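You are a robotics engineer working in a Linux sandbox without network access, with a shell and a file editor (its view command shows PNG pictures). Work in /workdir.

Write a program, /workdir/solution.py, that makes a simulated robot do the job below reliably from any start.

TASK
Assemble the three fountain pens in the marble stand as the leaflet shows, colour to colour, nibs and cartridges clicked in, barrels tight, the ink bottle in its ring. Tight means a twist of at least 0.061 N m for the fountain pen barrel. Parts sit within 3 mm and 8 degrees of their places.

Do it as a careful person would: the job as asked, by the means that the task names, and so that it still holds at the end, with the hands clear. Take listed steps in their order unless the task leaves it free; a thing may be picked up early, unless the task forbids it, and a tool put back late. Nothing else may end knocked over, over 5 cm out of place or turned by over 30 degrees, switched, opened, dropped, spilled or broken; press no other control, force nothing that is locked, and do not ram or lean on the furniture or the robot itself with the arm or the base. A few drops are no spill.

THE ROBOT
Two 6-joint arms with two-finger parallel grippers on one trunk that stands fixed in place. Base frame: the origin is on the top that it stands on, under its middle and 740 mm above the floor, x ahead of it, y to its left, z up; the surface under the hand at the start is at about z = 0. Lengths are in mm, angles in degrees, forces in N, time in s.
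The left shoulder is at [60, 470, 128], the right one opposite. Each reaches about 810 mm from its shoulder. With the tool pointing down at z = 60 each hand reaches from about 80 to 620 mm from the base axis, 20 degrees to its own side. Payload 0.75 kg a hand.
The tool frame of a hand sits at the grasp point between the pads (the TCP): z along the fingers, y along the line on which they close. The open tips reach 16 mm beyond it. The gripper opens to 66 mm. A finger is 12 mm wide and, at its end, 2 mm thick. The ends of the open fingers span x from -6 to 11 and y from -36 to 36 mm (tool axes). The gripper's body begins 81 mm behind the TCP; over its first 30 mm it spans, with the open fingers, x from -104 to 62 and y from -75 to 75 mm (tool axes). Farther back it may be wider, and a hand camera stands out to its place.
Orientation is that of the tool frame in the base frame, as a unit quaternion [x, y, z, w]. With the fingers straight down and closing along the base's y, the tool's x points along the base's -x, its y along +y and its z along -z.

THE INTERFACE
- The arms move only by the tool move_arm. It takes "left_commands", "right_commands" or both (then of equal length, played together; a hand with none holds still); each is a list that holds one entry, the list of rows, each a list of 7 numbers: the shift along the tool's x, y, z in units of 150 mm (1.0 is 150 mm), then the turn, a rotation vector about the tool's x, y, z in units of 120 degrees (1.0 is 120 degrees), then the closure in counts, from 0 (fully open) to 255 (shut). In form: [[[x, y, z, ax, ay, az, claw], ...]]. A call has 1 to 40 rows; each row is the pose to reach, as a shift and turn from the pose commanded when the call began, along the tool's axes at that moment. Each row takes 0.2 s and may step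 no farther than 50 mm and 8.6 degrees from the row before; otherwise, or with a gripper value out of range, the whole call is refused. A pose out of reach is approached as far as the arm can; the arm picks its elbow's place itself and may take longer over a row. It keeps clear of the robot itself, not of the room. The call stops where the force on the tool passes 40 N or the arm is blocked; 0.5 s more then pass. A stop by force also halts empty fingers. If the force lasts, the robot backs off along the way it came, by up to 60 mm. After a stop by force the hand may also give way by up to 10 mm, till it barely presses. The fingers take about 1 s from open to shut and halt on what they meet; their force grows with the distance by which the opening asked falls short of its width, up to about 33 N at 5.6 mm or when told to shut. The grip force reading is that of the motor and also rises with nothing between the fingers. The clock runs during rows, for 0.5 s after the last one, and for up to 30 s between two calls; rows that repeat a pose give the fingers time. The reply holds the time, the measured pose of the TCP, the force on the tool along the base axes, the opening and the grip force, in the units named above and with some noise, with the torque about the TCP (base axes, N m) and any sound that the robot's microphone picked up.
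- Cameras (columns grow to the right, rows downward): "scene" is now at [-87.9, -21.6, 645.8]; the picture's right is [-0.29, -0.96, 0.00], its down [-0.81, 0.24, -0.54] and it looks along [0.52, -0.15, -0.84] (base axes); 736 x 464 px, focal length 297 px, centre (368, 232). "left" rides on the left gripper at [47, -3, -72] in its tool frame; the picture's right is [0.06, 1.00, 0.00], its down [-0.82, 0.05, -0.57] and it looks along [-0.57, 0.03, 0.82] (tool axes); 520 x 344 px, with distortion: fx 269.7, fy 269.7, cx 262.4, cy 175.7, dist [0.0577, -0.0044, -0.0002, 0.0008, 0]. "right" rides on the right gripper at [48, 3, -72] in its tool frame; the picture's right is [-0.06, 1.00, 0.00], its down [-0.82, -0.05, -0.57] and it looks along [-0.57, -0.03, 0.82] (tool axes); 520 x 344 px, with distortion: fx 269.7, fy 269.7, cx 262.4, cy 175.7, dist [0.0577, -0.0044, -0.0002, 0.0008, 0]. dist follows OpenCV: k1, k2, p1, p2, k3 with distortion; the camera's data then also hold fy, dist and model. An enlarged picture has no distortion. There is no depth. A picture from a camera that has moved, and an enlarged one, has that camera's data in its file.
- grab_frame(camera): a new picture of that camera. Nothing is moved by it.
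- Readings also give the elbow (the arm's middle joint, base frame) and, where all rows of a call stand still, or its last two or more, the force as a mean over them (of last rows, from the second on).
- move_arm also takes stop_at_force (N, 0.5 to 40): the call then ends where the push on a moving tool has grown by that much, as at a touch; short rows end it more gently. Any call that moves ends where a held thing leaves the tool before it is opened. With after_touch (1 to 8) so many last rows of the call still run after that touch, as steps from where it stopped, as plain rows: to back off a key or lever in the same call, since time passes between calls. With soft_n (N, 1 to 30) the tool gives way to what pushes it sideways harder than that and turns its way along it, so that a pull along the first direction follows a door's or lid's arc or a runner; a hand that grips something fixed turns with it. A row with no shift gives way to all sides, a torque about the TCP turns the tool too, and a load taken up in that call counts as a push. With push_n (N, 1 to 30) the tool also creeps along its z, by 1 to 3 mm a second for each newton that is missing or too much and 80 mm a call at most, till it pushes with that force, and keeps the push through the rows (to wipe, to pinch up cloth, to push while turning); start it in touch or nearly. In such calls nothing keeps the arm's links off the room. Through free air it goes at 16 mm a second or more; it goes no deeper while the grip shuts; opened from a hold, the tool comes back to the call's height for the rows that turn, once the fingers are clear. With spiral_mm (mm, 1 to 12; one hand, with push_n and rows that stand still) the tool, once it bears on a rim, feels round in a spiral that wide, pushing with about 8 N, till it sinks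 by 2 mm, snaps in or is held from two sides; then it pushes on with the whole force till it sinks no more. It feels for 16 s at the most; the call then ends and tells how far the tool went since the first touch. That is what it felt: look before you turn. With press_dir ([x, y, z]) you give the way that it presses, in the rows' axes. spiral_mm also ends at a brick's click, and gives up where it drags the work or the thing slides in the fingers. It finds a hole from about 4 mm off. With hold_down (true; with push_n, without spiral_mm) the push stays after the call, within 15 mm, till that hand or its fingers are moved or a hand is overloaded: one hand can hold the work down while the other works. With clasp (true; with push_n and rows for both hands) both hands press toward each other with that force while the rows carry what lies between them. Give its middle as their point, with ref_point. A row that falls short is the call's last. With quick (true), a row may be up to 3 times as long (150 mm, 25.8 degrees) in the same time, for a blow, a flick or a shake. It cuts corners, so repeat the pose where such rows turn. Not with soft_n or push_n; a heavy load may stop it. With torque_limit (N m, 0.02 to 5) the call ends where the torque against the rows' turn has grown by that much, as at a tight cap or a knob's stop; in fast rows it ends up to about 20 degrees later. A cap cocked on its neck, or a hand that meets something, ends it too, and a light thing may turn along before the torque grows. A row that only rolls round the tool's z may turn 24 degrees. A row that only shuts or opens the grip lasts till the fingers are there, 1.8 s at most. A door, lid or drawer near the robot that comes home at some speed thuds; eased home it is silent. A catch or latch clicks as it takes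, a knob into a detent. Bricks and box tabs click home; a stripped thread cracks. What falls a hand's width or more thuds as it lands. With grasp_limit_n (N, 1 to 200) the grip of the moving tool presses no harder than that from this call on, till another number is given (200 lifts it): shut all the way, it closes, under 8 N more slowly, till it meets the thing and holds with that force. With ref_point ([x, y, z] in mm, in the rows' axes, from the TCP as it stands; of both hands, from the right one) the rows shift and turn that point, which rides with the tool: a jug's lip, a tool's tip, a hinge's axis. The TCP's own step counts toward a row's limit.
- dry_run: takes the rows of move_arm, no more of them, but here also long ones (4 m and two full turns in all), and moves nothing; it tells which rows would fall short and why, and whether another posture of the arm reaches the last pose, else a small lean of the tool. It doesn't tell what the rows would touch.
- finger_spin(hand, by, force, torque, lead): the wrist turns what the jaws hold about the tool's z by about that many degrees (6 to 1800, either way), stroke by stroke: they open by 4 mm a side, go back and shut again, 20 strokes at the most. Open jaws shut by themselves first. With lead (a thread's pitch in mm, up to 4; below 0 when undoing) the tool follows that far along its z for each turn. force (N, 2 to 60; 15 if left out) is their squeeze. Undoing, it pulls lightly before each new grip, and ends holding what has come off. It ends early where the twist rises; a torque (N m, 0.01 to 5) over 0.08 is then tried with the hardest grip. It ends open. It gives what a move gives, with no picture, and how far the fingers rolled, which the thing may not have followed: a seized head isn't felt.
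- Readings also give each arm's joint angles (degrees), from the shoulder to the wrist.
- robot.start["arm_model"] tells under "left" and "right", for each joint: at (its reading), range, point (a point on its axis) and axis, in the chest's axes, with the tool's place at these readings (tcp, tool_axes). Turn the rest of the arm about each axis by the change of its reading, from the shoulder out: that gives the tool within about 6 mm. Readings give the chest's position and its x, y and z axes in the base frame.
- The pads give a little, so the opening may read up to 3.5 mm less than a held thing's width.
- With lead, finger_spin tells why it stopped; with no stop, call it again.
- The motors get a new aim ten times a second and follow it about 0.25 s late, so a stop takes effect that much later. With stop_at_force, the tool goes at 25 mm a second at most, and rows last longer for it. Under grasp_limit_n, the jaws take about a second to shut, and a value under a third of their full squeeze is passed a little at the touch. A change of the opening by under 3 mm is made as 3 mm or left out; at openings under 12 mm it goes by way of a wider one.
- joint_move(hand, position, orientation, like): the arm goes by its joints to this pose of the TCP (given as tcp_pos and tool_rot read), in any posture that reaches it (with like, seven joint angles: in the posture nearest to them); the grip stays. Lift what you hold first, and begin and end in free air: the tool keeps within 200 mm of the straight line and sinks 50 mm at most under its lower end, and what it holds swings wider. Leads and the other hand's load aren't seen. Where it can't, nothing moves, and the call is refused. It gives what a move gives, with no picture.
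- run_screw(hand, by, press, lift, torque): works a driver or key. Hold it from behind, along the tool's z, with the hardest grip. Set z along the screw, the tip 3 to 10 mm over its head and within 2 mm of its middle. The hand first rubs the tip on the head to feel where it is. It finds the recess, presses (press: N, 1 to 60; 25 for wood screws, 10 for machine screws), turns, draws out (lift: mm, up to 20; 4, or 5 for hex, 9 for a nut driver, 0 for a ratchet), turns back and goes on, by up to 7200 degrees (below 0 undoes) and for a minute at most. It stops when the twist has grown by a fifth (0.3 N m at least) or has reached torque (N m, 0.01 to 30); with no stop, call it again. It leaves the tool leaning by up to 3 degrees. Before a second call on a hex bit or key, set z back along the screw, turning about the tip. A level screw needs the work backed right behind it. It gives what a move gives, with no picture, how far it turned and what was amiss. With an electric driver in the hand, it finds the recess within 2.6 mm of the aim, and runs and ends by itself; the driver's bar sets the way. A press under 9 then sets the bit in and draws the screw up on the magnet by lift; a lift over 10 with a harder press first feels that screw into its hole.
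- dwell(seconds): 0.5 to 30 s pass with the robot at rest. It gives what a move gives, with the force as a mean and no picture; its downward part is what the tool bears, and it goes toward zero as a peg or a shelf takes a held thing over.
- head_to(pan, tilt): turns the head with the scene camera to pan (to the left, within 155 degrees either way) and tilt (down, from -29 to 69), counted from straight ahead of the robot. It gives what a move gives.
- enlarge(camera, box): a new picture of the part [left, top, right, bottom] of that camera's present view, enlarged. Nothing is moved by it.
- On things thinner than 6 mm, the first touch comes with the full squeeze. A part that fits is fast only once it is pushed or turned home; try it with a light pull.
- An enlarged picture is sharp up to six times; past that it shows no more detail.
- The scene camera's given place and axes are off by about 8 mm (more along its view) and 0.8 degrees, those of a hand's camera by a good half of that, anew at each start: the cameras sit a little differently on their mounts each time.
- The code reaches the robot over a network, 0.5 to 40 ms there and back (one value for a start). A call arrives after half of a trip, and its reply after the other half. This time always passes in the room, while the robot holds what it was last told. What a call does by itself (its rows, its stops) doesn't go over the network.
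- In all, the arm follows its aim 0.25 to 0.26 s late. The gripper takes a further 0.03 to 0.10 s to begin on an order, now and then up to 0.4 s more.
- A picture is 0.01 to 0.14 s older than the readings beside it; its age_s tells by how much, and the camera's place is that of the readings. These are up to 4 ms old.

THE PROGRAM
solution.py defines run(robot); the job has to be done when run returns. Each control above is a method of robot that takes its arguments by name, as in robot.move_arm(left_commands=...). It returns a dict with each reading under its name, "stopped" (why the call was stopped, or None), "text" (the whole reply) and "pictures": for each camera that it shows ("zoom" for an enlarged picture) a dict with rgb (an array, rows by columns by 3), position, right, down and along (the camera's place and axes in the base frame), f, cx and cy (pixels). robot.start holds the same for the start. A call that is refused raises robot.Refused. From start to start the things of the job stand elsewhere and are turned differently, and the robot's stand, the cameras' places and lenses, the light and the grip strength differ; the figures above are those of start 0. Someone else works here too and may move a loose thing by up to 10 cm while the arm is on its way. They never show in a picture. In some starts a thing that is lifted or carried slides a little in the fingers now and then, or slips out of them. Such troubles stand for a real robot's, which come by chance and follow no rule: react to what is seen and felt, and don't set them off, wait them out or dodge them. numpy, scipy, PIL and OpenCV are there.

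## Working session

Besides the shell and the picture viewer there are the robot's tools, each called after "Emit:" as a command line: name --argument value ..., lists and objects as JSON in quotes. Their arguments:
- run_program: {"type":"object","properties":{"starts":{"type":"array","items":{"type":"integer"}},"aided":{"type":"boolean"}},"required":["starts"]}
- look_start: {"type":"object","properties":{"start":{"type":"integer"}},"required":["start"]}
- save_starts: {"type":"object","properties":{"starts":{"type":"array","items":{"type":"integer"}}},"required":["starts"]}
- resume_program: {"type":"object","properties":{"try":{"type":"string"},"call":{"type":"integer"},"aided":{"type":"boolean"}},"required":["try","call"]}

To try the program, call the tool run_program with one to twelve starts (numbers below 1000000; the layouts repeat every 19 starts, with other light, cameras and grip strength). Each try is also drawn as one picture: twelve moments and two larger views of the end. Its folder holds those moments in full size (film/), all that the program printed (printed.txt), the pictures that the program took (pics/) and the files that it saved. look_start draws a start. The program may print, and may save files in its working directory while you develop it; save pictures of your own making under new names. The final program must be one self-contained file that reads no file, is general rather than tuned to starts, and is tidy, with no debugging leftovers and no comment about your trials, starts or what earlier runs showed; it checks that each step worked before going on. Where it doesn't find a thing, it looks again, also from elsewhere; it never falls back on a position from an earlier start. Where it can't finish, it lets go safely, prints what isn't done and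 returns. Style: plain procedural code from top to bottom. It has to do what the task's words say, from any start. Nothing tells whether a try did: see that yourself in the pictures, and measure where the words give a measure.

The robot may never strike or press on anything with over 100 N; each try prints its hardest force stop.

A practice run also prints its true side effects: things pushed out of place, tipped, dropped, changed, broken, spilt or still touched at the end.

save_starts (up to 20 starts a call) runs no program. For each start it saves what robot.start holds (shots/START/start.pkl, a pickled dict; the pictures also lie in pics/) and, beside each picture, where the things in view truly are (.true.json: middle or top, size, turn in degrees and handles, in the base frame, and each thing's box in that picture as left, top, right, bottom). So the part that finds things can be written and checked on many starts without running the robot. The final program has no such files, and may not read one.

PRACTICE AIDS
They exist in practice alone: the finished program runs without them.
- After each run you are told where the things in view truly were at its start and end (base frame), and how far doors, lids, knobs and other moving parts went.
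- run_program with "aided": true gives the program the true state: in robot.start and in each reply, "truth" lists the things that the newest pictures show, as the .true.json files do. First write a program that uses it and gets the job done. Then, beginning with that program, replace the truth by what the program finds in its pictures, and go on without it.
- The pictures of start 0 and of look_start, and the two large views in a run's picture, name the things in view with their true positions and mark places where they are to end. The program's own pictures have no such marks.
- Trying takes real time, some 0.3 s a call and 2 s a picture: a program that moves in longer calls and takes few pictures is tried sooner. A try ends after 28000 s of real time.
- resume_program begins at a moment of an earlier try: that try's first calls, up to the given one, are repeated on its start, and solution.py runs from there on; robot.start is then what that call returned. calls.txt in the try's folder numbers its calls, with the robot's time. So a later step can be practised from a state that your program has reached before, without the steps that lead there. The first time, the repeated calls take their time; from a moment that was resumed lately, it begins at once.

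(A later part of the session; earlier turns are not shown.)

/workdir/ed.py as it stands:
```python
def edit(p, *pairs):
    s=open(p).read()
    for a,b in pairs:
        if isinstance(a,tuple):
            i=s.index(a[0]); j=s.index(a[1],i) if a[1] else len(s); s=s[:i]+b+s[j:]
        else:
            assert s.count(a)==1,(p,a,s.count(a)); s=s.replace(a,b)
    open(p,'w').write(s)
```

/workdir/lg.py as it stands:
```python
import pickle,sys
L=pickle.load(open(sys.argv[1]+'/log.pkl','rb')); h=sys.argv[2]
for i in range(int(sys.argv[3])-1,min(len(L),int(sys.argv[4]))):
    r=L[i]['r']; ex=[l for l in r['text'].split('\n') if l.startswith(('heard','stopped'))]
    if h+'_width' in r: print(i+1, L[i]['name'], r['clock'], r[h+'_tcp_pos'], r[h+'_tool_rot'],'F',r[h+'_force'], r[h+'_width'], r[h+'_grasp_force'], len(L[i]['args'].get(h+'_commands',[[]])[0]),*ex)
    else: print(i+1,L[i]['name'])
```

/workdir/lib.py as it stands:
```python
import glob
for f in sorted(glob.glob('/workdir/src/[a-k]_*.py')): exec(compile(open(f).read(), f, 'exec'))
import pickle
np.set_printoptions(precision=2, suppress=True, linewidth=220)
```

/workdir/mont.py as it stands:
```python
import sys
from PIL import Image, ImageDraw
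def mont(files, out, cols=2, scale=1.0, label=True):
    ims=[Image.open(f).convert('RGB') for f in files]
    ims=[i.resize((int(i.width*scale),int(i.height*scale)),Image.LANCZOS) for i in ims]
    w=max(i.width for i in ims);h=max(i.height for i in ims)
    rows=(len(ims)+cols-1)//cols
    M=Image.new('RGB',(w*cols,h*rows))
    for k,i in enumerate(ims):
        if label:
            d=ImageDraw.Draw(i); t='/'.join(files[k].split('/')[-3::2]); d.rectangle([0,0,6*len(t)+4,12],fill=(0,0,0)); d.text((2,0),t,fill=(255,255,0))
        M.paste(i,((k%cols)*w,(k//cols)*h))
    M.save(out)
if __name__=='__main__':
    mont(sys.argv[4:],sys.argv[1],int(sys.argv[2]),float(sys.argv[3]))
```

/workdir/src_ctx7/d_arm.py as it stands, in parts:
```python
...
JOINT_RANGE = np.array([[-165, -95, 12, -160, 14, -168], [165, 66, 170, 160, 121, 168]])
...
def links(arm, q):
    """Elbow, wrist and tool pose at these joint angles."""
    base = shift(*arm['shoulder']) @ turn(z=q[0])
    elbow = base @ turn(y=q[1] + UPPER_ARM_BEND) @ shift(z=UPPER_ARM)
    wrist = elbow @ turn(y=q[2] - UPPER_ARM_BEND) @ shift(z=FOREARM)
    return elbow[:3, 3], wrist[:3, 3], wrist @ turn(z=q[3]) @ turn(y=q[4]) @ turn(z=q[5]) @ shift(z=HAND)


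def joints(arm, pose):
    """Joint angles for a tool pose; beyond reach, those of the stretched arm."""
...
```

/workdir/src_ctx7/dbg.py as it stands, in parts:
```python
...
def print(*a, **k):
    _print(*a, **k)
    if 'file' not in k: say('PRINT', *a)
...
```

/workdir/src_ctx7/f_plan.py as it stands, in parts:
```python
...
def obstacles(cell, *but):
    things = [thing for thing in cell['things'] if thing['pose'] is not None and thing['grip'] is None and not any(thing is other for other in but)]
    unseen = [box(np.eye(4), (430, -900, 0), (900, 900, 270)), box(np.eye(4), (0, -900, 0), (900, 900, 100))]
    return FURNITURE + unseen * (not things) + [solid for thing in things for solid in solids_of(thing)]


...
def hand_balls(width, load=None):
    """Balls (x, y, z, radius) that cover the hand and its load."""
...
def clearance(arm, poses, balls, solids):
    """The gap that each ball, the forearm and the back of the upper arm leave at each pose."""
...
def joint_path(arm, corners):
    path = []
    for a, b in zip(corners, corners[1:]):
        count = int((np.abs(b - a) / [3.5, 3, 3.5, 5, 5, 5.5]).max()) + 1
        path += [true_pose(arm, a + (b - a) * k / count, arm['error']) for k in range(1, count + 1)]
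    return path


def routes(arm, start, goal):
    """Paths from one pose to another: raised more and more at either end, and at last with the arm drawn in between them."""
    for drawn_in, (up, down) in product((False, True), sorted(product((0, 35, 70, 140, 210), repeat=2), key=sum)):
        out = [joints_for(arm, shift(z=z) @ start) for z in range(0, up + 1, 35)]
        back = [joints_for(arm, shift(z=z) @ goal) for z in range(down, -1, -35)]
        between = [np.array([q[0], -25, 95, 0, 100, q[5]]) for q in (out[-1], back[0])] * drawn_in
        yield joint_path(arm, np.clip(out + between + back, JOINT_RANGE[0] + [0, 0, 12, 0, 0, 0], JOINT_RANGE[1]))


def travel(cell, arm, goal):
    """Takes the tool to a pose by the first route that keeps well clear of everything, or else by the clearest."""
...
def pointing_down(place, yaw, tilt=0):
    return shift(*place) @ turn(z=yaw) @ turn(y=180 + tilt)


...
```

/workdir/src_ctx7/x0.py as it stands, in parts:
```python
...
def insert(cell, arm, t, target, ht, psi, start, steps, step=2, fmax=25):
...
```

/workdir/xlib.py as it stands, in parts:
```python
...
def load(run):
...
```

```bash
cd /workdir; ls shots | tr '\n' ' '; python3 lg.py runs/038_start72 left 0 8 | cut -c1-200; cat > tmp/t.py <<'E'
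import sys,glob; sys.path.insert(0,'/workdir')
from lib import *
np.set_printoptions(precision=0,suppress=True,linewidth=200)
for f in sorted(glob.glob('runs/03[08]_start*/log.pkl'),key=lambda f:int(f.split('start')[1].split('/')[0])%19):
    log=pickle.load(open(f,'rb')); a=log[0]['aims']; n=int(f.split('start')[1].split('/')[0])
    print(n%19,n,a['left'][:3,3],a['right'][:3,3])
E
python3 tmp/t.py
```

```text
0 1 10 11 12 13 14 15 16 17 18 2 3 4 5 6 7 8 9 0 joint_move 1401.5 [214.2, 471.2, 327.7] [-0.005, 1.0, 0.024, -0.005] F [0.0, 0.2, -0.3] 27.1 0.1 0
1 dwell 3.0 [351.5, 30.2, 221.8] [0.003, 1.0, 0.004, -0.003] F [-3.5, 5.8, -1.3] 65.9 0.0 0
2 move_arm 4.0 [351.0, 30.8, 225.6] [0.003, 1.0, -0.001, 0.0] F [8.7, -13.3, 3.1] 65.9 0.0 2
3 joint_move 4.7 [351.0, 30.9, 226.0] [0.003, 1.0, -0.001, 0.0] F [-2.2, 3.2, -3.1] 65.9 0.2 0
4 move_arm 5.5 [351.0, 30.9, 226.1] [0.003, 1.0, -0.001, 0.0] F [0.0, 1.5, -1.9] 65.9 0.1 0
5 joint_move 6.2 [350.8, 30.8, 226.4] [0.003, 1.0, -0.002, 0.001] F [-0.6, 1.4, -1.5] 65.9 0.1 0
6 move_arm 16.0 [230.7, 469.6, 330.0] [-0.001, 1.0, -0.001, 0.0] F [5.3, 0.1, 7.4] 65.9 0.0 38
7 joint_move 16.7 [230.6, 469.6, 329.6] [-0.001, 1.0, -0.001, -0.001] F [2.4, 0.4, 5.2] 65.9 0.0 0
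8 move_arm 20.1 [230.3, 469.9, 328.9] [-0.001, 1.0, -0.001, -0.002] F [1.7, 0.3, 3.7] 65.9 0.1 0
0 76 [397. 469. 266.] [ 364. -448.  271.]
0 38 [396. 470. 204.] [ 288. -344.  345.]
1 77 [288.  -3. 216.] [ 341. -431.  293.]
1 39 [396. 471. 264.] [ 332. -438.  268.]
2 78 [396. 471. 266.] [ 367. -415.  273.]
3 79 [396. 470. 281.] [ 335. -408.  287.]
3 41 [395. 470. 204.] [ 286. -306.  318.]
4 80 [288.  -5. 217.] [ 293. -298.  314.]
5 43 [288.  -8. 216.] [ 312. -406.  251.]
6 44 [395. 470. 203.] [ 283. -308.  323.]
9 47 [350.  38. 217.] [ 295. -194.  272.]
12 69 [396. 471. 244.] [ 397. -440.  248.]
13 51 [395. 471. 203.] [ 266. -369.  342.]
13 70 [396. 471. 276.] [ 342. -372.  282.]
13 32 [395. 471. 203.] [ 260. -380.  319.]
14 71 [396. 470. 266.] [ 310. -478.  272.]
15 34 [350.  42. 217.] [ 361. -354.  276.]
15 72 [352.  30. 218.] [ 374. -297.  253.]
16 35 [288.  12. 218.] [ 433. -386.  241.]
16 73 [395. 470. 203.] [ 305. -364.  334.]
17 74 [396. 471. 294.] [ 287. -345.  300.]
17 36 [288.  -4. 216.] [ 365. -476.  284.]
18 37 [288.   0. 217.] [ 285. -307.  344.]
18 75 [288.   8. 217.] [ 441. -391.  219.]
```

```bash
cd /workdir; cat > tmp/e.py <<'E'
import sys; sys.path.insert(0,'/workdir')
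from ed import edit
edit('src/f_plan.py',
("        yield joint_path(arm, np.clip(out + between + back, JOINT_RANGE[0] + [0, 0, 12, 0, 0, 0], JOINT_RANGE[1]))",
 "        yield joint_path(arm, [out[0], *np.clip(out[1:] + between + back, JOINT_RANGE[0] + [0, 0, 12, 0, 0, 0], JOINT_RANGE[1])])"))
E
python3 tmp/e.py; cat > tmp/t.py <<'E'
import sys,glob; sys.path.insert(0,'/workdir')
import lib
from lib import *
np.set_printoptions(precision=0,suppress=True,linewidth=200)
rng=np.random.default_rng(0)
cell=pickle.load(open('runs/038_start72/cell_red_cap.pkl','rb')); cell['things']=[]
G=travel.__globals__; got={}
G['follow']=lambda cell,arm,path,settle=0: got.update(path=path)
G['tool_pose']=lambda cell,arm: got['start']; G['opening']=lambda c,a:66
starts=[(0,(352,30,218)),(0,(350,42,217)),(0,(288,0,217)),(0,(396,470,203)),(0,(396,470,290)),(1,(441,-391,219)),(1,(295,-194,272)),(1,(310,-478,272)),(1,(433,-386,241)),(1,(260,-380,319))]
for k,p in starts:
    arm=cell['arms'][k]; arm['error']=np.zeros(9); res=[]
    for t in range(6):
        got['start']=links(arm,joints(arm,pointing_down(np.array(p)+rng.uniform(-12,12,3)*[1,1,.4]*(t>0),0)))[2]
        try:
            travel(cell,arm,pointing_down((230,470*arm['side'],330),0)); c=clearance(arm,[got['start']]+got['path'],hand_balls(66),obstacles(cell)).min(1); res.append('%.0f/%.0f/%d'%(c[0],c.min(),len(c)))
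        except Setback: res.append('FAIL')
    print(p,*res)
E
python3 tmp/t.py
```

```text
(352, 30, 218) 23/23/29 27/27/25 23/23/28 18/18/43 21/21/47 23/23/25
(350, 42, 217) 22/22/25 23/23/24 27/27/25 23/23/42 18/18/27 20/20/27
(288, 0, 217) 41/40/25 43/40/25 39/38/26 35/35/29 51/47/24 44/40/24
(396, 470, 203) 4/4/11 -3/-3/11 4/4/11 2/2/11 7/7/10 12/12/10
(396, 470, 290) 32/32/11 36/36/11 23/23/12 33/33/11 35/35/11 23/23/12
(441, -391, 219) -26/-26/14 -32/-32/15 -18/-18/14 -31/-31/14 -30/-30/15 -24/-24/14
(295, -194, 272) 83/44/16 83/42/16 85/46/15 83/43/16 87/43/16 80/44/15
(310, -478, 272) 46/46/5 48/48/5 47/47/6 54/54/5 43/43/6 54/54/5
(433, -386, 241) -15/-15/14 -19/-19/14 -7/-7/13 -15/-15/14 -20/-20/14 -6/-6/13
(260, -380, 319) 27/27/8 27/27/8 32/32/8 34/34/8 30/30/9 31/31/9
```

```bash
cd /workdir; echo "{'stop': True, 'drop': {'cap': 0.15, 'nib': 0.15, 'cartridge': 0.15, 'barrel': 0.2, 'bottle': 0.5}, 'move': {'cap': 0.15}, 'creep': 0.1, 'seed': 3}" > conf.txt; ./build.sh dbg.py
```

```text
(no output)
```

Emit:
run_program --starts '[81,82,83,84,85,86,87,88]' --aided true

```text
start 81: the program ran to its end; ended at 5440 s after 1481 calls; force stops 0; side effects: none; picture: runs/039_start81/film.png
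truly, at the start (base frame, mm): marble pen stand middle [302.0, -43.0, 24.0], turned 148.0 degrees; fountain pen cap middle [107.0, -26.0, 29.0], turned -50.0 degrees; fountain pen cap middle [131.0, 69.0, 29.0], turned 30.0 degrees; fountain pen cap middle [388.0, 142.0, 29.0], turned -58.0 degrees; ink bottle middle [318.0, -198.0, 27.0], turned 5.0 degrees; nib section middle [283.0, 126.0, 44.0], turned 96.0 degrees; ink cartridge middle [141.0, -322.0, 37.0], turned 98.0 degrees; fountain pen barrel middle [191.0, -269.0, 57.0], turned 98.0 degrees; nib section middle [273.0, 216.0, 44.0], turned 96.0 degrees; ink cartridge middle [135.0, -278.0, 37.0], turned 98.0 degrees; fountain pen barrel middle [197.0, -314.0, 57.0], turned 98.0 degrees; nib section middle [278.0, 171.0, 44.0], turned 96.0 degrees; ink cartridge middle [128.0, -233.0, 37.0], turned 98.0 degrees; fountain pen barrel middle [184.0, -225.0, 57.0], turned 98.0 degrees; letter block middle [313.0, 515.0, 21.0], turned -90.0 degrees; thumb nut middle [405.0, 540.0, 7.0], turned 90.0 degrees
truly, at the end (base frame, mm): marble pen stand middle [302.0, -43.0, 24.0], turned 148.0 degrees; fountain pen cap middle [367.0, -91.0, 53.0], turned 88.0 degrees; fountain pen cap middle [323.0, -63.0, 53.0], turned 87.0 degrees; fountain pen cap middle [279.0, -36.0, 53.0], turned -92.0 degrees; ink bottle middle [318.0, -198.0, 27.0], turned 5.0 degrees; nib section middle [367.0, -91.0, 72.0], turned -176.0 degrees; ink cartridge middle [141.0, -322.0, 37.0], turned 98.0 degrees; fountain pen barrel middle [191.0, -269.0, 57.0], turned 98.0 degrees; nib section middle [382.0, -18.0, 18.0], turned -88.0 degrees; ink cartridge middle [135.0, -278.0, 37.0], turned 98.0 degrees; fountain pen barrel middle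 [197.0, -314.0, 57.0], turned 98.0 degrees; nib section middle [278.0, 171.0, 44.0], turned 96.0 degrees; ink cartridge middle [128.0, -233.0, 37.0], turned 98.0 degrees; fountain pen barrel middle [184.0, -225.0, 57.0], turned 98.0 degrees; fountain pen leaflet middle [561.0, -30.0, 133.0], turned -93.0 degrees; nib holder middle [248.0, 168.0, 27.0], turned -84.0 degrees
blue cap: dropped on purpose
blue cap: it has to be taken anew
blue nib: dropped on purpose
blue nib: the blue nib is nowhere to be seen
blue nib: the blue nib is nowhere to be seen
blue nib: the blue nib is nowhere to be seen
blue nib: the blue nib is nowhere to be seen
blue nib: the right arm has no clear way
blue nib: the blue nib is nowhere to be seen
blue nib: the blue nib is nowhere to be seen
blue nib: the blue nib is nowhere to be seen
blue nib: the fingers cannot get at it
  try: _run(Spy(robot))
         ~~~~^^^^^^^^^^^^
  File "solution.py", line 1646, in run
    elif not persist(cell, name_of(part), assemble, part):
             ~~~~~~~^^^^^^^^^^^^^^^^^^^^^^^^^^^^^^^^^^^^^
  File "solution.py", line 1733, in persist
    if not r and CONF.get('stop'): raise SystemError('gave up')
                                   ^^^^^^^^^^^^^^^^^^^^^^^^^^^^
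SystemError: gave up

start 82: the program ran to its end; ended at 1320 s after 586 calls; force stops 0; side effects: none; picture: runs/039_start82/film.png
truly, at the start (base frame, mm): marble pen stand middle [320.0, -11.0, 24.0], turned 26.0 degrees; fountain pen cap middle [93.0, -14.0, 29.0], turned 170.0 degrees; fountain pen cap middle [167.0, 142.0, 29.0], turned 51.0 degrees; fountain pen cap middle [104.0, 174.0, 29.0], turned 157.0 degrees; ink bottle middle [216.0, -159.0, 27.0], turned -53.0 degrees; nib section middle [363.0, 172.0, 44.0], turned 70.0 degrees; ink cartridge middle [224.0, -359.0, 37.0], turned 100.0 degrees; fountain pen barrel middle [272.0, -305.0, 57.0], turned 100.0 degrees; nib section middle [393.0, 257.0, 44.0], turned 70.0 degrees; ink cartridge middle [216.0, -315.0, 37.0], turned 100.0 degrees; fountain pen barrel middle [280.0, -349.0, 57.0], turned 100.0 degrees; nib section middle [378.0, 214.0, 44.0], turned 70.0 degrees; ink cartridge middle [209.0, -270.0, 37.0], turned 100.0 degrees; fountain pen barrel middle [265.0, -261.0, 57.0], turned 100.0 degrees; letter block middle [313.0, 515.0, 21.0], turned -90.0 degrees; thumb nut middle [405.0, 540.0, 7.0], turned 90.0 degrees
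truly, at the end (base frame, mm): marble pen stand middle [320.0, -11.0, 24.0], turned 26.0 degrees; fountain pen cap middle [246.0, -41.0, 53.0], turned 86.0 degrees; fountain pen cap middle [292.0, -18.0, 53.0], turned 86.0 degrees; fountain pen cap middle [339.0, 5.0, 53.0], turned 146.0 degrees; ink bottle middle [216.0, -159.0, 27.0], turned -53.0 degrees; nib section middle [246.0, -41.0, 72.0], turned -1.0 degrees; ink cartridge middle [224.0, -359.0, 37.0], turned 100.0 degrees; fountain pen barrel middle [272.0, -305.0, 57.0], turned 100.0 degrees; nib section middle [371.0, 74.0, 6.0], turned 136.0 degrees; ink cartridge middle [216.0, -315.0, 37.0], turned 100.0 degrees; fountain pen barrel middle [280.0, -349.0, 57.0], turned 100.0 degrees; nib section middle [377.0, 215.0, 44.0], turned 71.0 degrees; ink cartridge middle [209.0, -270.0, 37.0], turned 100.0 degrees; fountain pen barrel middle [265.0, -261.0, 57.0], turned 100.0 degrees; nib holder middle [349.0, 225.0, 27.0], turned -109.0 degrees; fountain pen leaflet middle [572.0, 29.0, 133.0], turned -89.0 degrees
red cap: dropped on purpose
blue cap: dropped on purpose
red nib: dropped on purpose
blue nib: dropped on purpose
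blue nib: the fingers cannot get at it
blue nib: the fingers cannot get at it
blue nib: the fingers cannot get at it
blue nib: the fingers cannot get at it
blue nib: the fingers cannot get at it
blue nib: the fingers cannot get at it
blue nib: the fingers cannot get at it
blue nib: the fingers cannot get at it
blue nib: the fingers cannot get at it
  try: _run(Spy(robot))
         ~~~~^^^^^^^^^^^^
  File "solution.py", line 1646, in run
    elif not persist(cell, name_of(part), assemble, part):
             ~~~~~~~^^^^^^^^^^^^^^^^^^^^^^^^^^^^^^^^^^^^^
  File "solution.py", line 1733, in persist
    if not r and CONF.get('stop'): raise SystemError('gave up')
                                   ^^^^^^^^^^^^^^^^^^^^^^^^^^^^
SystemError: gave up

start 83: the program ran to its end; ended at 1914 s after 789 calls; force stops 0; side effects: none; picture: runs/039_start83/film.png
truly, at the start (base frame, mm): marble pen stand middle [250.0, 0.0, 24.0], turned -100.0 degrees; fountain pen cap middle [361.0, 302.0, 29.0], turned -108.0 degrees; fountain pen cap middle [338.0, 5.0, 29.0], turned -27.0 degrees; fountain pen cap middle [349.0, 174.0, 29.0], turned -178.0 degrees; ink bottle middle [364.0, -108.0, 27.0], turned -169.0 degrees; nib section middle [254.0, 197.0, 44.0], turned 74.0 degrees; ink cartridge middle [240.0, -276.0, 37.0], turned 84.0 degrees; fountain pen barrel middle [302.0, -238.0, 57.0], turned 84.0 degrees; nib section middle [278.0, 284.0, 44.0], turned 74.0 degrees; ink cartridge middle [245.0, -232.0, 37.0], turned 84.0 degrees; fountain pen barrel middle [297.0, -282.0, 57.0], turned 84.0 degrees; nib section middle [266.0, 241.0, 44.0], turned 74.0 degrees; ink cartridge middle [250.0, -187.0, 37.0], turned 84.0 degrees; fountain pen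 barrel middle [307.0, -193.0, 57.0], turned 84.0 degrees; cartridge holder middle [275.0, -235.0, 16.0], turned -96.0 degrees; fountain pen leaflet middle [586.0, 26.0, 133.0], turned -89.0 degrees
truly, at the end (base frame, mm): marble pen stand middle [250.0, 0.0, 24.0], turned -100.0 degrees; fountain pen cap middle [269.0, 78.0, 53.0], turned 140.0 degrees; fountain pen cap middle [261.0, 26.0, 53.0], turned -100.0 degrees; fountain pen cap middle [252.0, -25.0, 53.0], turned 80.0 degrees; ink bottle middle [364.0, -108.0, 27.0], turned -169.0 degrees; nib section middle [269.0, 78.0, 72.0], turned 20.0 degrees; ink cartridge middle [336.0, -118.0, 4.0], turned -8.0 degrees; fountain pen barrel middle [302.0, -238.0, 57.0], turned 84.0 degrees; nib section middle [261.0, 26.0, 72.0], turned -102.0 degrees; ink cartridge middle [245.0, -232.0, 37.0], turned 84.0 degrees; fountain pen barrel middle [297.0, -282.0, 57.0], turned 84.0 degrees; nib section middle [252.0, -25.0, 72.0], turned 22.0 degrees; ink cartridge middle [250.0, -187.0, 37.0], turned 84.0 degrees; fountain pen barrel middle [307.0, -193.0, 57.0], turned 84.0 degrees; cartridge holder middle [275.0, -235.0, 16.0], turned -96.0 degrees; fountain pen leaflet middle [586.0, 26.0, 133.0], turned -89.0 degrees
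blue cap: dropped on purpose
blue cap: the blue cap is nowhere to be seen
blue nib: dropped on purpose
red cartridge: dropped on purpose
red cartridge: the fingers cannot get at it
red cartridge: the fingers cannot get at it
red cartridge: the fingers cannot get at it
red cartridge: the fingers cannot get at it
red cartridge: the fingers cannot get at it
red cartridge: the fingers cannot get at it
red cartridge: the fingers cannot get at it
red cartridge: the fingers cannot get at it
red cartridge: the fingers cannot get at it
  try: _run(Spy(robot))
         ~~~~^^^^^^^^^^^^
  File "solution.py", line 1646, in run
    elif not persist(cell, name_of(part), assemble, part):
             ~~~~~~~^^^^^^^^^^^^^^^^^^^^^^^^^^^^^^^^^^^^^
  File "solution.py", line 1733, in persist
    if not r and CONF.get('stop'): raise SystemError('gave up')
                                   ^^^^^^^^^^^^^^^^^^^^^^^^^^^^
SystemError: gave up

start 84: the program ran to its end; ended at 1784 s after 893 calls; force stops 0; side effects: none; picture: runs/039_start84/film.png
truly, at the start (base frame, mm): marble pen stand middle [200.0, 41.0, 24.0], turned -175.0 degrees; fountain pen cap middle [156.0, -115.0, 29.0], turned 96.0 degrees; fountain pen cap middle [330.0, 142.0, 29.0], turned 47.0 degrees; fountain pen cap middle [254.0, -96.0, 29.0], turned 135.0 degrees; ink bottle middle [384.0, -103.0, 27.0], turned 16.0 degrees; nib section middle [257.0, 152.0, 44.0], turned 99.0 degrees; ink cartridge middle [328.0, -289.0, 37.0], turned 125.0 degrees; fountain pen barrel middle [348.0, -220.0, 57.0], turned 125.0 degrees; nib section middle [243.0, 241.0, 44.0], turned 99.0 degrees; fountain pen barrel middle [374.0, -256.0, 57.0], turned 125.0 degrees; nib section middle [250.0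, 196.0, 44.0], turned 99.0 degrees; ink cartridge middle [276.0, -216.0, 37.0], turned 125.0 degrees; fountain pen barrel middle [322.0, -183.0, 57.0], turned 125.0 degrees; nib holder middle [220.0, 192.0, 27.0], turned -81.0 degrees; cartridge holder middle [326.0, -235.0, 16.0], turned -55.0 degrees; fountain pen leaflet middle [592.0, 4.0, 133.0], turned -81.0 degrees
truly, at the end (base frame, mm): marble pen stand middle [200.0, 41.0, 24.0], turned -175.0 degrees; fountain pen cap middle [228.0, 38.0, 53.0], turned 63.0 degrees; fountain pen cap middle [176.0, 33.0, 53.0], turned -60.0 degrees; ink bottle middle [118.0, 34.0, 51.0], turned -49.0 degrees; nib section middle [280.0, 42.0, 72.0], turned -61.0 degrees; fountain pen barrel middle [280.0, 42.0, 131.0], turned 76.0 degrees; fountain pen barrel middle [228.0, 37.0, 131.0], turned 144.0 degrees; nib section middle [176.0, 33.0, 72.0], turned -82.0 degrees; ink cartridge middle [176.0, 33.0, 111.0], turned -54.0 degrees; fountain pen barrel middle [176.0, 33.0, 131.0], turned -7.0 degrees; letter block middle [247.0, 465.0, 21.0], turned -90.0 degrees; letter block middle [247.0, 515.0, 21.0], turned -90.0 degrees; letter block middle [313.0, 515.0, 21.0], turned -90.0 degrees; blue type tray middle [280.0, 490.0, 6.0], turned -90.0 degrees; thumb nut middle [405.0, 540.0, 7.0], turned 90.0 degrees; header stamp block middle [265.0, 720.0, 32.0], turned -90.0 degrees
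blue cap: the blue cap is not where it was
bottle: dropped on purpose
The three pens and the bottle are in the stand.

start 85: the program ran to its end; ended at 2116 s after 1125 calls; force stops 0; side effects: none; picture: runs/039_start85/film.png
truly, at the start (base frame, mm): marble pen stand middle [308.0, -1.0, 24.0], turned -179.0 degrees; fountain pen cap middle [416.0, 278.0, 29.0], turned 144.0 degrees; fountain pen cap middle [394.0, -100.0, 29.0], turned -80.0 degrees; fountain pen cap middle [366.0, 73.0, 29.0], turned -4.0 degrees; ink bottle middle [129.0, -71.0, 27.0], turned 171.0 degrees; nib section middle [189.0, 159.0, 44.0], turned 110.0 degrees; ink cartridge middle [282.0, -235.0, 37.0], turned 106.0 degrees; fountain pen barrel middle [324.0, -177.0, 57.0], turned 106.0 degrees; nib section middle [159.0, 243.0, 44.0], turned 110.0 degrees; ink cartridge middle [269.0, -192.0, 37.0], turned 106.0 degrees; fountain pen barrel middle [336.0, -220.0, 57.0], turned 106.0 degrees; nib section middle [174.0, 201.0, 44.0], turned 110.0 degrees; ink cartridge middle [257.0, -149.0, 37.0], turned 106.0 degrees; fountain pen barrel middle [312.0, -133.0, 57.0], turned 106.0 degrees; cartridge holder middle [298.0, -184.0, 16.0], turned -74.0 degrees; nib holder middle [146.0, 191.0, 27.0], turned -70.0 degrees
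truly, at the end (base frame, mm): marble pen stand middle [308.0, -1.0, 24.0], turned -179.0 degrees; fountain pen cap middle [388.0, -5.0, 53.0], turned -179.0 degrees; fountain pen cap middle [336.0, -6.0, 53.0], turned -121.0 degrees; fountain pen cap middle [284.0, -7.0, 53.0], turned -176.0 degrees; ink bottle middle [225.0, -2.0, 51.0], turned 116.0 degrees; fountain pen barrel middle [388.0, -5.0, 131.0], turned 78.0 degrees; fountain pen barrel middle [336.0, -6.0, 131.0], turned -169.0 degrees; fountain pen barrel middle [284.0, -7.0, 131.0], turned -40.0 degrees; letter block middle [247.0, 465.0, 21.0], turned -90.0 degrees; letter block middle [247.0, 515.0, 21.0], turned -90.0 degrees; letter block middle [313.0, 515.0, 21.0], turned -90.0 degrees; blue type tray middle [280.0, 490.0, 6.0], turned -90.0 degrees; thumb nut middle [405.0, 540.0, 7.0], turned 90.0 degrees; header stamp block middle [265.0, 720.0, 32.0], turned -90.0 degrees; clamp frame middle [370.0, 720.0, 18.0], turned -90.0 degrees; cartridge holder middle [297.0, -186.0, 16.0], turned -74.0 degrees
red cap: the red cap is not where it was
blue barrel: dropped on purpose
blue barrel: the fingers cannot get at it
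blue barrel: the fingers cannot get at it
blue barrel: the fingers cannot get at it
blue barrel: the fingers cannot get at it
blue barrel: the fingers cannot get at it
blue barrel: the fingers cannot get at it
blue barrel: the fingers cannot get at it
blue barrel: it has to be taken anew
bottle: dropped on purpose
The three pens and the bottle are in the stand.

start 86: the program ran to its end; ended at 1548 s after 870 calls; force stops 0; side effects: none; picture: runs/039_start86/film.png
truly, at the start (base frame, mm): marble pen stand middle [310.0, -4.0, 24.0], turned -2.0 degrees; fountain pen cap middle [347.0, 164.0, 29.0], turned 56.0 degrees; fountain pen cap middle [176.0, -79.0, 29.0], turned -22.0 degrees; fountain pen cap middle [251.0, -132.0, 29.0], turned 53.0 degrees; ink bottle middle [311.0, -398.0, 27.0], turned 84.0 degrees; nib section middle [227.0, 165.0, 44.0], turned 76.0 degrees; ink cartridge middle [332.0, -214.0, 37.0], turned 76.0 degrees; fountain pen barrel middle [398.0, -184.0, 57.0], turned 76.0 degrees; nib section middle [249.0, 252.0, 44.0], turned 76.0 degrees; ink cartridge middle [343.0, -170.0, 37.0], turned 76.0 degrees; fountain pen barrel middle [387.0, -228.0, 57.0], turned 76.0 degrees; nib section middle [238.0, 209.0, 44.0], turned 76.0 degrees; ink cartridge middle [353.0, -127.0, 37.0], turned 76.0 degrees; fountain pen barrel middle [409.0, -140.0, 57.0], turned 76.0 degrees; cartridge holder middle [372.0, -177.0, 16.0], turned -104.0 degrees; nib holder middle [209.0, 216.0, 27.0], turned -104.0 degrees
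truly, at the end (base frame, mm): marble pen stand middle [310.0, -4.0, 24.0], turned -2.0 degrees; fountain pen cap middle [230.0, 5.0, 53.0], turned 113.0 degrees; fountain pen cap middle [334.0, 1.0, 53.0], turned -7.0 degrees; ink bottle middle [392.0, -7.0, 51.0], turned 51.0 degrees; ink cartridge middle [230.0, 5.0, 111.0], turned 12.0 degrees; fountain pen barrel middle [230.0, 5.0, 131.0], turned -35.0 degrees; ink cartridge middle [282.0, 3.0, 111.0], turned 71.0 degrees; fountain pen barrel middle [282.0, 3.0, 131.0], turned -19.0 degrees; nib section middle [334.0, 1.0, 72.0], turned 40.0 degrees; ink cartridge middle [334.0, 1.0, 111.0], turned 67.0 degrees; fountain pen barrel middle [334.0, 1.0, 131.0], turned 99.0 degrees; letter block middle [247.0, 465.0, 21.0], turned -90.0 degrees; letter block middle [247.0, 515.0, 21.0], turned -90.0 degrees; letter block middle [313.0, 515.0, 21.0], turned -90.0 degrees; blue type tray middle [280.0, 490.0, 6.0], turned -90.0 degrees; thumb nut middle [405.0, 540.0, 7.0], turned 90.0 degrees
red cartridge: dropped on purpose
bottle: dropped on purpose
The three pens and the bottle are in the stand.

start 87: the program ran to its end; ended at 731 s after 434 calls; force stops 0; side effects: fp nib blue is still touched; picture: runs/039_start87/film.png
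truly, at the start (base frame, mm): marble pen stand middle [256.0, -27.0, 24.0], turned 174.0 degrees; fountain pen cap middle [220.0, -150.0, 29.0], turned -180.0 degrees; fountain pen cap middle [65.0, 97.0, 29.0], turned -160.0 degrees; fountain pen cap middle [368.0, -133.0, 29.0], turned -156.0 degrees; ink bottle middle [366.0, 149.0, 27.0], turned 146.0 degrees; nib section middle [245.0, 92.0, 44.0], turned 70.0 degrees; ink cartridge middle [206.0, -399.0, 37.0], turned 80.0 degrees; fountain pen barrel middle [270.0, -365.0, 57.0], turned 80.0 degrees; nib section middle [275.0, 177.0, 44.0], turned 70.0 degrees; ink cartridge middle [214.0, -355.0, 37.0], turned 80.0 degrees; fountain pen barrel middle [262.0, -409.0, 57.0], turned 80.0 degrees; nib section middle [260.0, 135.0, 44.0], turned 70.0 degrees; ink cartridge middle [222.0, -311.0, 37.0], turned 80.0 degrees; fountain pen barrel middle [278.0, -321.0, 57.0], turned 80.0 degrees; nib holder middle [232.0, 145.0, 27.0], turned -110.0 degrees; cartridge holder middle [243.0, -360.0, 16.0], turned -100.0 degrees
truly, at the end (base frame, mm): marble pen stand middle [256.0, -27.0, 24.0], turned 174.0 degrees; fountain pen cap middle [335.0, -41.0, 53.0], turned -125.0 degrees; fountain pen cap middle [284.0, -36.0, 53.0], turned -126.0 degrees; fountain pen cap middle [232.0, -31.0, 53.0], turned -6.0 degrees; ink bottle middle [366.0, 149.0, 27.0], turned 146.0 degrees; nib section middle [335.0, -41.0, 72.0], turned 126.0 degrees; ink cartridge middle [206.0, -399.0, 37.0], turned 80.0 degrees; fountain pen barrel middle [270.0, -365.0, 57.0], turned 80.0 degrees; nib section middle [276.0, 176.0, 44.0], turned 73.0 degrees; ink cartridge middle [214.0, -355.0, 37.0], turned 80.0 degrees; fountain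 pen barrel middle [262.0, -409.0, 57.0], turned 80.0 degrees; nib section middle [260.0, 135.0, 44.0], turned 70.0 degrees; ink cartridge middle [222.0, -311.0, 37.0], turned 80.0 degrees; fountain pen barrel middle [278.0, -321.0, 57.0], turned 80.0 degrees; nib holder middle [232.0, 145.0, 27.0], turned -110.0 degrees; letter block middle [247.0, 415.0, 21.0], turned -90.0 degrees
blue nib: the fingers did not close on it
blue nib: the fingers did not close on it
blue nib: the fingers did not close on it
blue nib: the fingers did not close on it
blue nib: the fingers did not close on it
blue nib: the fingers did not close on it
blue nib: the fingers did not close on it
blue nib: the fingers did not close on it
blue nib: the fingers did not close on it
blue nib: the fingers did not close on it
  try: _run(Spy(robot))
         ~~~~^^^^^^^^^^^^
  File "solution.py", line 1646, in run
    elif not persist(cell, name_of(part), assemble, part):
             ~~~~~~~^^^^^^^^^^^^^^^^^^^^^^^^^^^^^^^^^^^^^
  File "solution.py", line 1733, in persist
    if not r and CONF.get('stop'): raise SystemError('gave up')
                                   ^^^^^^^^^^^^^^^^^^^^^^^^^^^^
SystemError: gave up

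start 88: the program ran to its end; ended at 1358 s after 764 calls; force stops 0; side effects: none; picture: runs/039_start88/film.png
truly, at the start (base frame, mm): marble pen stand middle [286.0, -131.0, 24.0], turned 0.0 degrees; fountain pen cap middle [417.0, 45.0, 29.0], turned -170.0 degrees; fountain pen cap middle [362.0, 246.0, 29.0], turned -23.0 degrees; fountain pen cap middle [302.0, -25.0, 29.0], turned -165.0 degrees; ink bottle middle [334.0, 78.0, 27.0], turned -155.0 degrees; nib section middle [231.0, 67.0, 44.0], turned 88.0 degrees; ink cartridge middle [124.0, -306.0, 37.0], turned 60.0 degrees; fountain pen barrel middle [196.0, -295.0, 57.0], turned 60.0 degrees; nib section middle [235.0, 156.0, 44.0], turned 88.0 degrees; ink cartridge middle [146.0, -267.0, 37.0], turned 60.0 degrees; fountain pen barrel middle [173.0, -334.0, 57.0], turned 60.0 degrees; nib section middle [233.0, 112.0, 44.0], turned 88.0 degrees; ink cartridge middle [169.0, -228.0, 37.0], turned 60.0 degrees; fountain pen barrel middle [218.0, -256.0, 57.0], turned 60.0 degrees; letter block middle [313.0, 515.0, 21.0], turned -90.0 degrees; thumb nut middle [405.0, 540.0, 7.0], turned 90.0 degrees
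truly, at the end (base frame, mm): marble pen stand middle [286.0, -131.0, 24.0], turned 0.0 degrees; fountain pen cap middle [206.0, -124.0, 53.0], turned -179.0 degrees; fountain pen cap middle [258.0, -125.0, 53.0], turned -123.0 degrees; fountain pen cap middle [310.0, -125.0, 53.0], turned 178.0 degrees; ink bottle middle [368.0, -131.0, 51.0], turned -49.0 degrees; fountain pen barrel middle [206.0, -124.0, 131.0], turned 108.0 degrees; fountain pen barrel middle [258.0, -125.0, 131.0], turned -47.0 degrees; fountain pen barrel middle [310.0, -125.0, 131.0], turned 60.0 degrees; letter block middle [247.0, 465.0, 21.0], turned -90.0 degrees; letter block middle [247.0, 515.0, 21.0], turned -90.0 degrees; letter block middle [313.0, 515.0, 21.0], turned -90.0 degrees; blue type tray middle [280.0, 490.0, 6.0], turned -90.0 degrees; thumb nut middle [405.0, 540.0, 7.0], turned 90.0 degrees; cartridge holder middle [172.0, -282.0, 16.0], turned -120.0 degrees; header stamp block middle [265.0, 720.0, 32.0], turned -90.0 degrees; clamp frame middle [370.0, 720.0, 18.0], turned -90.0 degrees
The three pens and the bottle are in the stand.
```

```bash
cd /workdir; awk '/=== red nib/,0' runs/039_start87/trace.txt | cut -c1-180 | head -42; python3 - <<'E'
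import pickle
log=pickle.load(open('runs/039_start87/log.pkl','rb'))
print([(k+1,l['r']['left_width'],l['r']['right_width']) for k,l in enumerate(log) if 'grasp_limit_n' in l['args']])
E
```

```text
[167] === red nib t=298 real 293
[167]   plan_grasp right around 45 tilt -15 cost 1.8
[171]   look #28 red nib m0.93 L150 moved [-0.3  0.   1.4] lean [-0.3 -0.5] yaw 0.0 est-true [ 8.6 10.7  1.4] tilt 0
[171]   plan_grasp right around 60 tilt -15 cost 1.9
[175]   look #29 red nib m0.90 L147 moved [-0.3 -0.2 -0. ] lean [-0.4 -0.8] yaw 0.1 est-true [ 8.4 10.7  1.4] tilt 0
[181]   creep left 0.4: -0.1,-0.1,-1 -0.1,0.7,1 0.3,1.5,2 0.3,-3.1,-3 -1.4,-0.2,-1
[183]   side_view off [0. 0. 4.] worth 213
[185]   look #30 red cap m0.98 L175 moved [ 0.8 -0.4 -0.4] lean [ 0.  -0.3] yaw 0.2 est-true [ 9.1 10.2 -0.4] tilt 0
[186]   load #31 m0.95 tip moved [-1.5  0.1 -1.6] turn [-0.2  0.5  0. ] est-true [ 9.1 10.2 -0. ] tilt 1
[206]   creep left 4.2: -0.8,0.7,-2 -1.3,0.1,-1 0.0,0.3,1 1.8,1.2,3 -0.5,-1.5,-1 -0.5,-1.4,-1 0.8,0.4,2 0.7,0.3,-1 -0.9,-0.7,-1 -0.4,0.7,-0 -0.8,0.4,0 0.8,-0.1,-0 0.5,-0.1,-1 0.9,0
[206]   lower [ 2.1  0.8  1.2  0.2 -0.7 -0.1] F [1.8 0.8 9.8] w 13.9 g 33
[207]     heard: snap
[207]   push 8 N [-1.3 -1.2 -0.1 -1.6  0.1  1.1] F [-3.6 -2.4  9.4] w 13.9 g 33
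[212]   look #32 red nib m0.86 L148 moved [ 1.   0.3 -0.3] lean [ 0.1 -0.5] yaw 0.0 est-true [ 9.1 10.  -0.3] tilt 0
[212] saved blue_nib
[212] === blue nib t=358 real 328
[212]   plan_grasp left around 0 tilt -15 cost 2.3
[218]   look #33 blue nib m0.88 L149 moved [-4.3 -0.8 -2.1] lean [-0.5  0.3] yaw -0.1 est-true [ 5.6 10.6 -0.7] tilt 0
[218]   plan_grasp left around 330 tilt -15 cost 1.9
[222]   look #34 blue nib m0.82 L147 moved [ 0.3  0.6 -0.4] lean [-0.6  0.8] yaw 0.0 est-true [ 6.  10.9 -1.1] tilt 0
[228]   creep left -0.7: 0.6,-0.3,-1 -0.4,0.3,-0 0.4,-0.3,0 0.8,-0.1,-0 0.6,1.1,1
[229] PRINT blue nib: the fingers did not close on it
[236]   plan_grasp left around 90 tilt -15 cost 2.1
[240]   look #35 blue nib m0.89 L150 moved [-0.  -3.1  0.6] lean [ 0.1 -0.8] yaw -0.1 est-true [ 5.6  8.7 -0.5] tilt 0
[240]   plan_grasp left around 255 tilt -15 cost 1.9
[245]   look #36 blue nib m0.83 L148 moved [ 1.5  2.1 -0.6] lean [0.8 1. ] yaw -0.1 est-true [ 6.7  9.8 -1.1] tilt 0
[251]   creep left 0.0: -1.4,-0.5,-1 0.5,-0.3,-0 0.4,0.1,0 -0.4,-0.6,0 -0.2,0.1,-0
[252] PRINT blue nib: the fingers did not close on it
[259]   plan_grasp left around 60 tilt -15 cost 2.0
[263]   look #37 blue nib m0.89 L148 moved [-0.9 -2.   0.5] lean [-0.3 -0.5] yaw -0.1 est-true [ 5.3  9.6 -0.6] tilt 0
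[263]   plan_grasp left around 60 tilt -15 cost 2.1
[267]   look #38 blue nib m0.86 L147 moved [-0.4 -0.3 -0.2] lean [-0.5 -0.7] yaw -0.0 est-true [ 5.1  9.4 -0.8] tilt 0
[273]   creep left -0.3: 0.5,1.2,0 -0.1,1.1,-1 0.2,-0.2,-0 -0.5,0.5,-1 0.1,-0.2,0
[274] PRINT blue nib: the fingers did not close on it
[281]   plan_grasp left around 180 tilt -15 cost 2.3
[286]   look #39 blue nib m0.79 L150 moved [2.1 1.4 0.4] lean [ 1.1 -0.1] yaw -0.1 est-true [ 7.3  9.5 -0.4] tilt 0
[286]   plan_grasp left around 180 tilt -15 cost 2.2
[290]   look #40 blue nib m0.77 L147 moved [ 0.5 -0.6 -0.3] lean [ 1.3 -0. ] yaw -0.0 est-true [ 7.7  8.8 -0.7] tilt 0
[296]   creep left -0.6: -1.0,0.2,-1 0.1,1.2,-0 0.4,0.2,1 -0.3,-0.4,-0 -0.1,-0.9,1
[297] PRINT blue nib: the fingers did not close on it
[304]   plan_grasp left around 15 tilt -15 cost 3.2
[309]   look #41 blue nib m0.85 L150 moved [-3.   1.4  0.1] lean [-0.6  0. ] yaw -0.1 est-true [ 5.7 10.2 -0.6] tilt 0
[(45, 66.0, 15.5), (104, 15.5, 30.4), (144, 30.4, 15.5), (182, 30.4, 13.9), (229, 9.9, 29.1), (252, 9.9, 29.1), (274, 9.9, 29.1), (297, 9.9, 29.1), (320, 9.9, 29.1), (342, 9.9, 29.1), (364, 9.9, 29.1), (386, 9.9, 29.1), (411, 9.9, 29.1), (434, 9.9, 29.1)]
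```

```bash
cd /workdir; grep -E "calibrate|load #|=== |plan_grasp" runs/039_start87/trace.txt | cut -c1-200 | head -18; ls runs/039_start87/pics | grep png | head -70 | tr '\n' ' '; grep -h calibrate runs/03[0689]_start*/trace.txt | sed 's/.*calibrate \(\w*\).*mount/\1/' | tr -d '[]' | awk '{printf "%s %s %s %s | ", substr($1,1,1), $2,$3,$4} NR%6==0 {print ""}'
```

```text
[9] === red cap t=12 real 69
[9]   plan_grasp right around 30 tilt 0 cost 0.5
[30]   calibrate right error [ 0.4 -0.1  0.3 -2.3 -0.9  0.7  4.1 14.3 -1.9] mount [ 5.5  2.3  0.5  0.1 -0.4 -0.1]
[34]   plan_grasp right around 30 tilt 0 cost 0.0
[49]   load #10 m0.91 tip moved [-0.  -0.1 -0.7] turn [ 0. -0.  0.] est-true [ 8.5 10.5  1.2] tilt 1
[67] === blue cap t=122 real 165
[67]   plan_grasp left around 30 tilt 0 cost 0.5
[89]   calibrate left error [  0.5  -0.1  -0.1   1.5   1.6  -1.8   6.2   5.2 -11.9] mount [  4.3   0.3 -12.5  -0.   -0.5   0.5]
[93]   plan_grasp left around 30 tilt 0 cost 0.1
[108]   load #21 m0.88 tip moved [ 0.1  0.3 -0.9] turn [ 0.5 -0.2  1.8] est-true [ 9.1 12.2 -0.5] tilt 0
[126] === yellow cap t=218 real 244
[126]   plan_grasp right around 270 tilt 0 cost 0.7
[132]   plan_grasp right around 150 tilt 0 cost 0.0
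[149]   load #26 m0.92 tip moved [-0.1 -0.3  0.9] turn [ 0.3 -0.1  0.1] est-true [ 8.6 11.5  0.5] tilt 0
[167] === red nib t=298 real 293
[167]   plan_grasp right around 45 tilt -15 cost 1.8
[171]   plan_grasp right around 60 tilt -15 cost 1.9
[186]   load #31 m0.95 tip moved [-1.5  0.1 -1.6] turn [-0.2  0.5  0. ] est-true [ 9.1 10.2 -0. ] tilt 1
000_left.png 000_right.png 000_scene.png 007_zoom.png 008_zoom.png 009_zoom.png 010_zoom.png 014_zoom.png 015_zoom.png 017_zoom.png 018_zoom.png 020_zoom.png 021_zoom.png 025_zoom.png 026_zoom.png 027_zoom.png 030_zoom.png 034_zoom.png 037_zoom.png 041_zoom.png 042_zoom.png 047_zoom.png 059_zoom.png 060_zoom.png 081_zoom.png 086_zoom.png 087_zoom.png 089_zoom.png 090_zoom.png 092_zoom.png 093_zoom.png 097_zoom.png 098_zoom.png 099_zoom.png 102_zoom.png 105_zoom.png 107_zoom.png 111_zoom.png 112_zoom.png 117_zoom.png 128_zoom.png 129_zoom.png 149_zoom.png 155_zoom.png 156_zoom.png 162_zoom.png 175_zoom.png 176_zoom.png 195_zoom.png 199_zoom.png 200_zoom.png 204_zoom.png 215_zoom.png 216_zoom.png 242_zoom.png 243_zoom.png 249_zoom.png 250_zoom.png 255_zoom.png 273_zoom.png 274_zoom.png 279_zoom.png 297_zoom.png 298_zoom.png 303_zoom.png 322_zoom.png 323_zoom.png 327_zoom.png 346_zoom.png 347_zoom.png l -4.8 -4.9 9.9 | r -0. -2.5 -4. | l -0.1 -3.5 6.6 | r 4.5 1.3 4.1 | l -0.4 -2.6 -0.3 | r 0.6 -5.5 -1.8 | 
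l -1.4 -2.4 -3. | r 0.6 0.7 9.8 | l -0.2 -4.4 -11.1 | r 6. -0.2 -0.9 | l -2.4 3.1 -18.8 | r -1.2 -0. -11.4 | 
l -1.4 -2.9 1.6 | r 4.1 0.7 -14.5 | r -1.1 3.2 -3.2 | l -2.4 -1. -2.4 | r -1. -1.8 -0.6 | l -1.7 2.4 -4.4 | 
r -0.1 -0.2 2.1 | l 6.3 -4. 6.1 | l -0.3 -2. 0. | r 1.5 0.1 3.6 | l 4. -6.5 -0.6 | r 0.1 1.7 -1.8 | 
r 1.2 0.6 -3.1 | l -2.4 -0.1 -2. | l -0.4 0.7 6. | r -0.1 -0.1 -2.8 | r -0.7 -1.6 -6.6 | l -0.9 -5.2 0.4 | 
l -5.4 -1.1 3. | r -1.8 -4.6 -3.3 | r 0.6 -0.9 -5.8 | l -3.3 -3.8 11.1 | l -1.4 0.7 -8.7 | r -0.7 -0.4 -4.1 | 
l -0.7 1.8 -3.2 | r 3.4 -3.4 -4.9 | l -3.9 -4.4 -9.6 | r -2.5 -4.2 1. | l -2.1 1.7 -5.7 | r 1.8 -2.3 4.4 | 
l 0.4 1.2 -1.8 | r 2.7 -0.4 18.4 | l 4.9 -1.5 6.9 | r 4.2 -1.9 -9.8 | l -3.1 -2.7 -4.6 | r 3.4 0.8 -0.8 | 
l 1. -2.6 2.2 | r -1.9 -1.7 4.1 | r 4.2 -0.1 4.3 | l 1.1 -1.6 -2.6 | l 0.5 1.9 6.2 | r -1. -4.4 12.8 | 
r -1. -0.6 0.8 | l -0.8 -1.9 3.3 | r -2.1 6.2 -4.6 | l 1.4 0.8 -2.7 | l 1. 0.1 9.7 | r 2.1 -2.9 -7.5 | 
r 0.8 1.6 2.3 | l 4.6 -1. -8. | l -1.5 -5.9 -1.5 | r 4.1 2.1 3.7 | l 1.4 1.1 -6.2 | r -1.9 -1.2 -7. | 
r 5.5 2.3 0.5 | l 4.3 0.3 -12.5 | r 3.6 -2.7 9.4 | l 1.3 2.9 -0.9 | 
```

```bash
cd /workdir; python3 - <<'E'
import glob,re,numpy as np
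R=[]
for f in glob.glob('runs/0[23]*_start*/trace.txt'):
    if int(f[5:8])<27: continue
    for l in open(f):
        m=re.search(r'calibrate (\w+) error \[(.*)\] mount \[(.*)\]',l)
        if m: e=np.array(m[2].split(),float); t=np.array(m[3].split(),float); R.append((e[8],t[2],f[5:16],m[1],t))
a=np.array([r[:2] for r in R]); print(len(R),a.std(0),np.corrcoef(a.T)[0,1], a.mean(0))
for r in sorted(R,key=lambda r:-abs(r[0]))[:10]: print(r)
E
cd runs/039_start87/pics; python3 /workdir/mont.py /workdir/tmp/m.png 3 0.8 086_zoom.png 087_zoom.png 089_zoom.png 090_zoom.png 092_zoom.png 093_zoom.png
```

```text
98 [1.69905436 6.59749149] 0.27829966096910913 [-0.89285714 -1.07244898]
(np.float64(-11.9), np.float64(-12.5), '039_start87', 'left', array([  4.3,   0.3, -12.5,  -0. ,  -0.5,   0.5]))
(np.float64(-4.0), np.float64(-0.6), '030_start43', 'right', array([-1. , -1.8, -0.6, -0.1, -0.3, -0.1]))
(np.float64(-3.9), np.float64(0.8), '039_start81', 'right', array([-1. , -0.6,  0.8,  0. ,  0.1,  0.1]))
(np.float64(-3.7), np.float64(-6.6), '036_start62', 'right', array([-0.7, -1.6, -6.6, -0.1, -0.1, -0.1]))
(np.float64(-3.6), np.float64(-7.0), '039_start86', 'right', array([-1.9, -1.2, -7. ,  0.1, -0.3,  0.3]))
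(np.float64(-3.2), np.float64(-0.6), '027_start30', 'left', array([-3.7, -1.1, -0.6, -0.2, -0.3,  0. ]))
(np.float64(-3.2), np.float64(-2.0), '036_start57', 'left', array([-2.4, -0.1, -2. , -0.2,  0.4,  0.3]))
(np.float64(-2.7), np.float64(-1.5), '039_start85', 'left', array([-1.5, -5.9, -1.5, -0.2,  0. ,  0.1]))
(np.float64(-2.4), np.float64(-4.1), '038_start71', 'right', array([-0.7, -0.4, -4.1, -0.7, -0.2,  0.2]))
(np.float64(-2.3), np.float64(-1.8), '030_start35', 'right', array([ 0.6, -5.5, -1.8,  0.4, -0.4,  0.1]))
```

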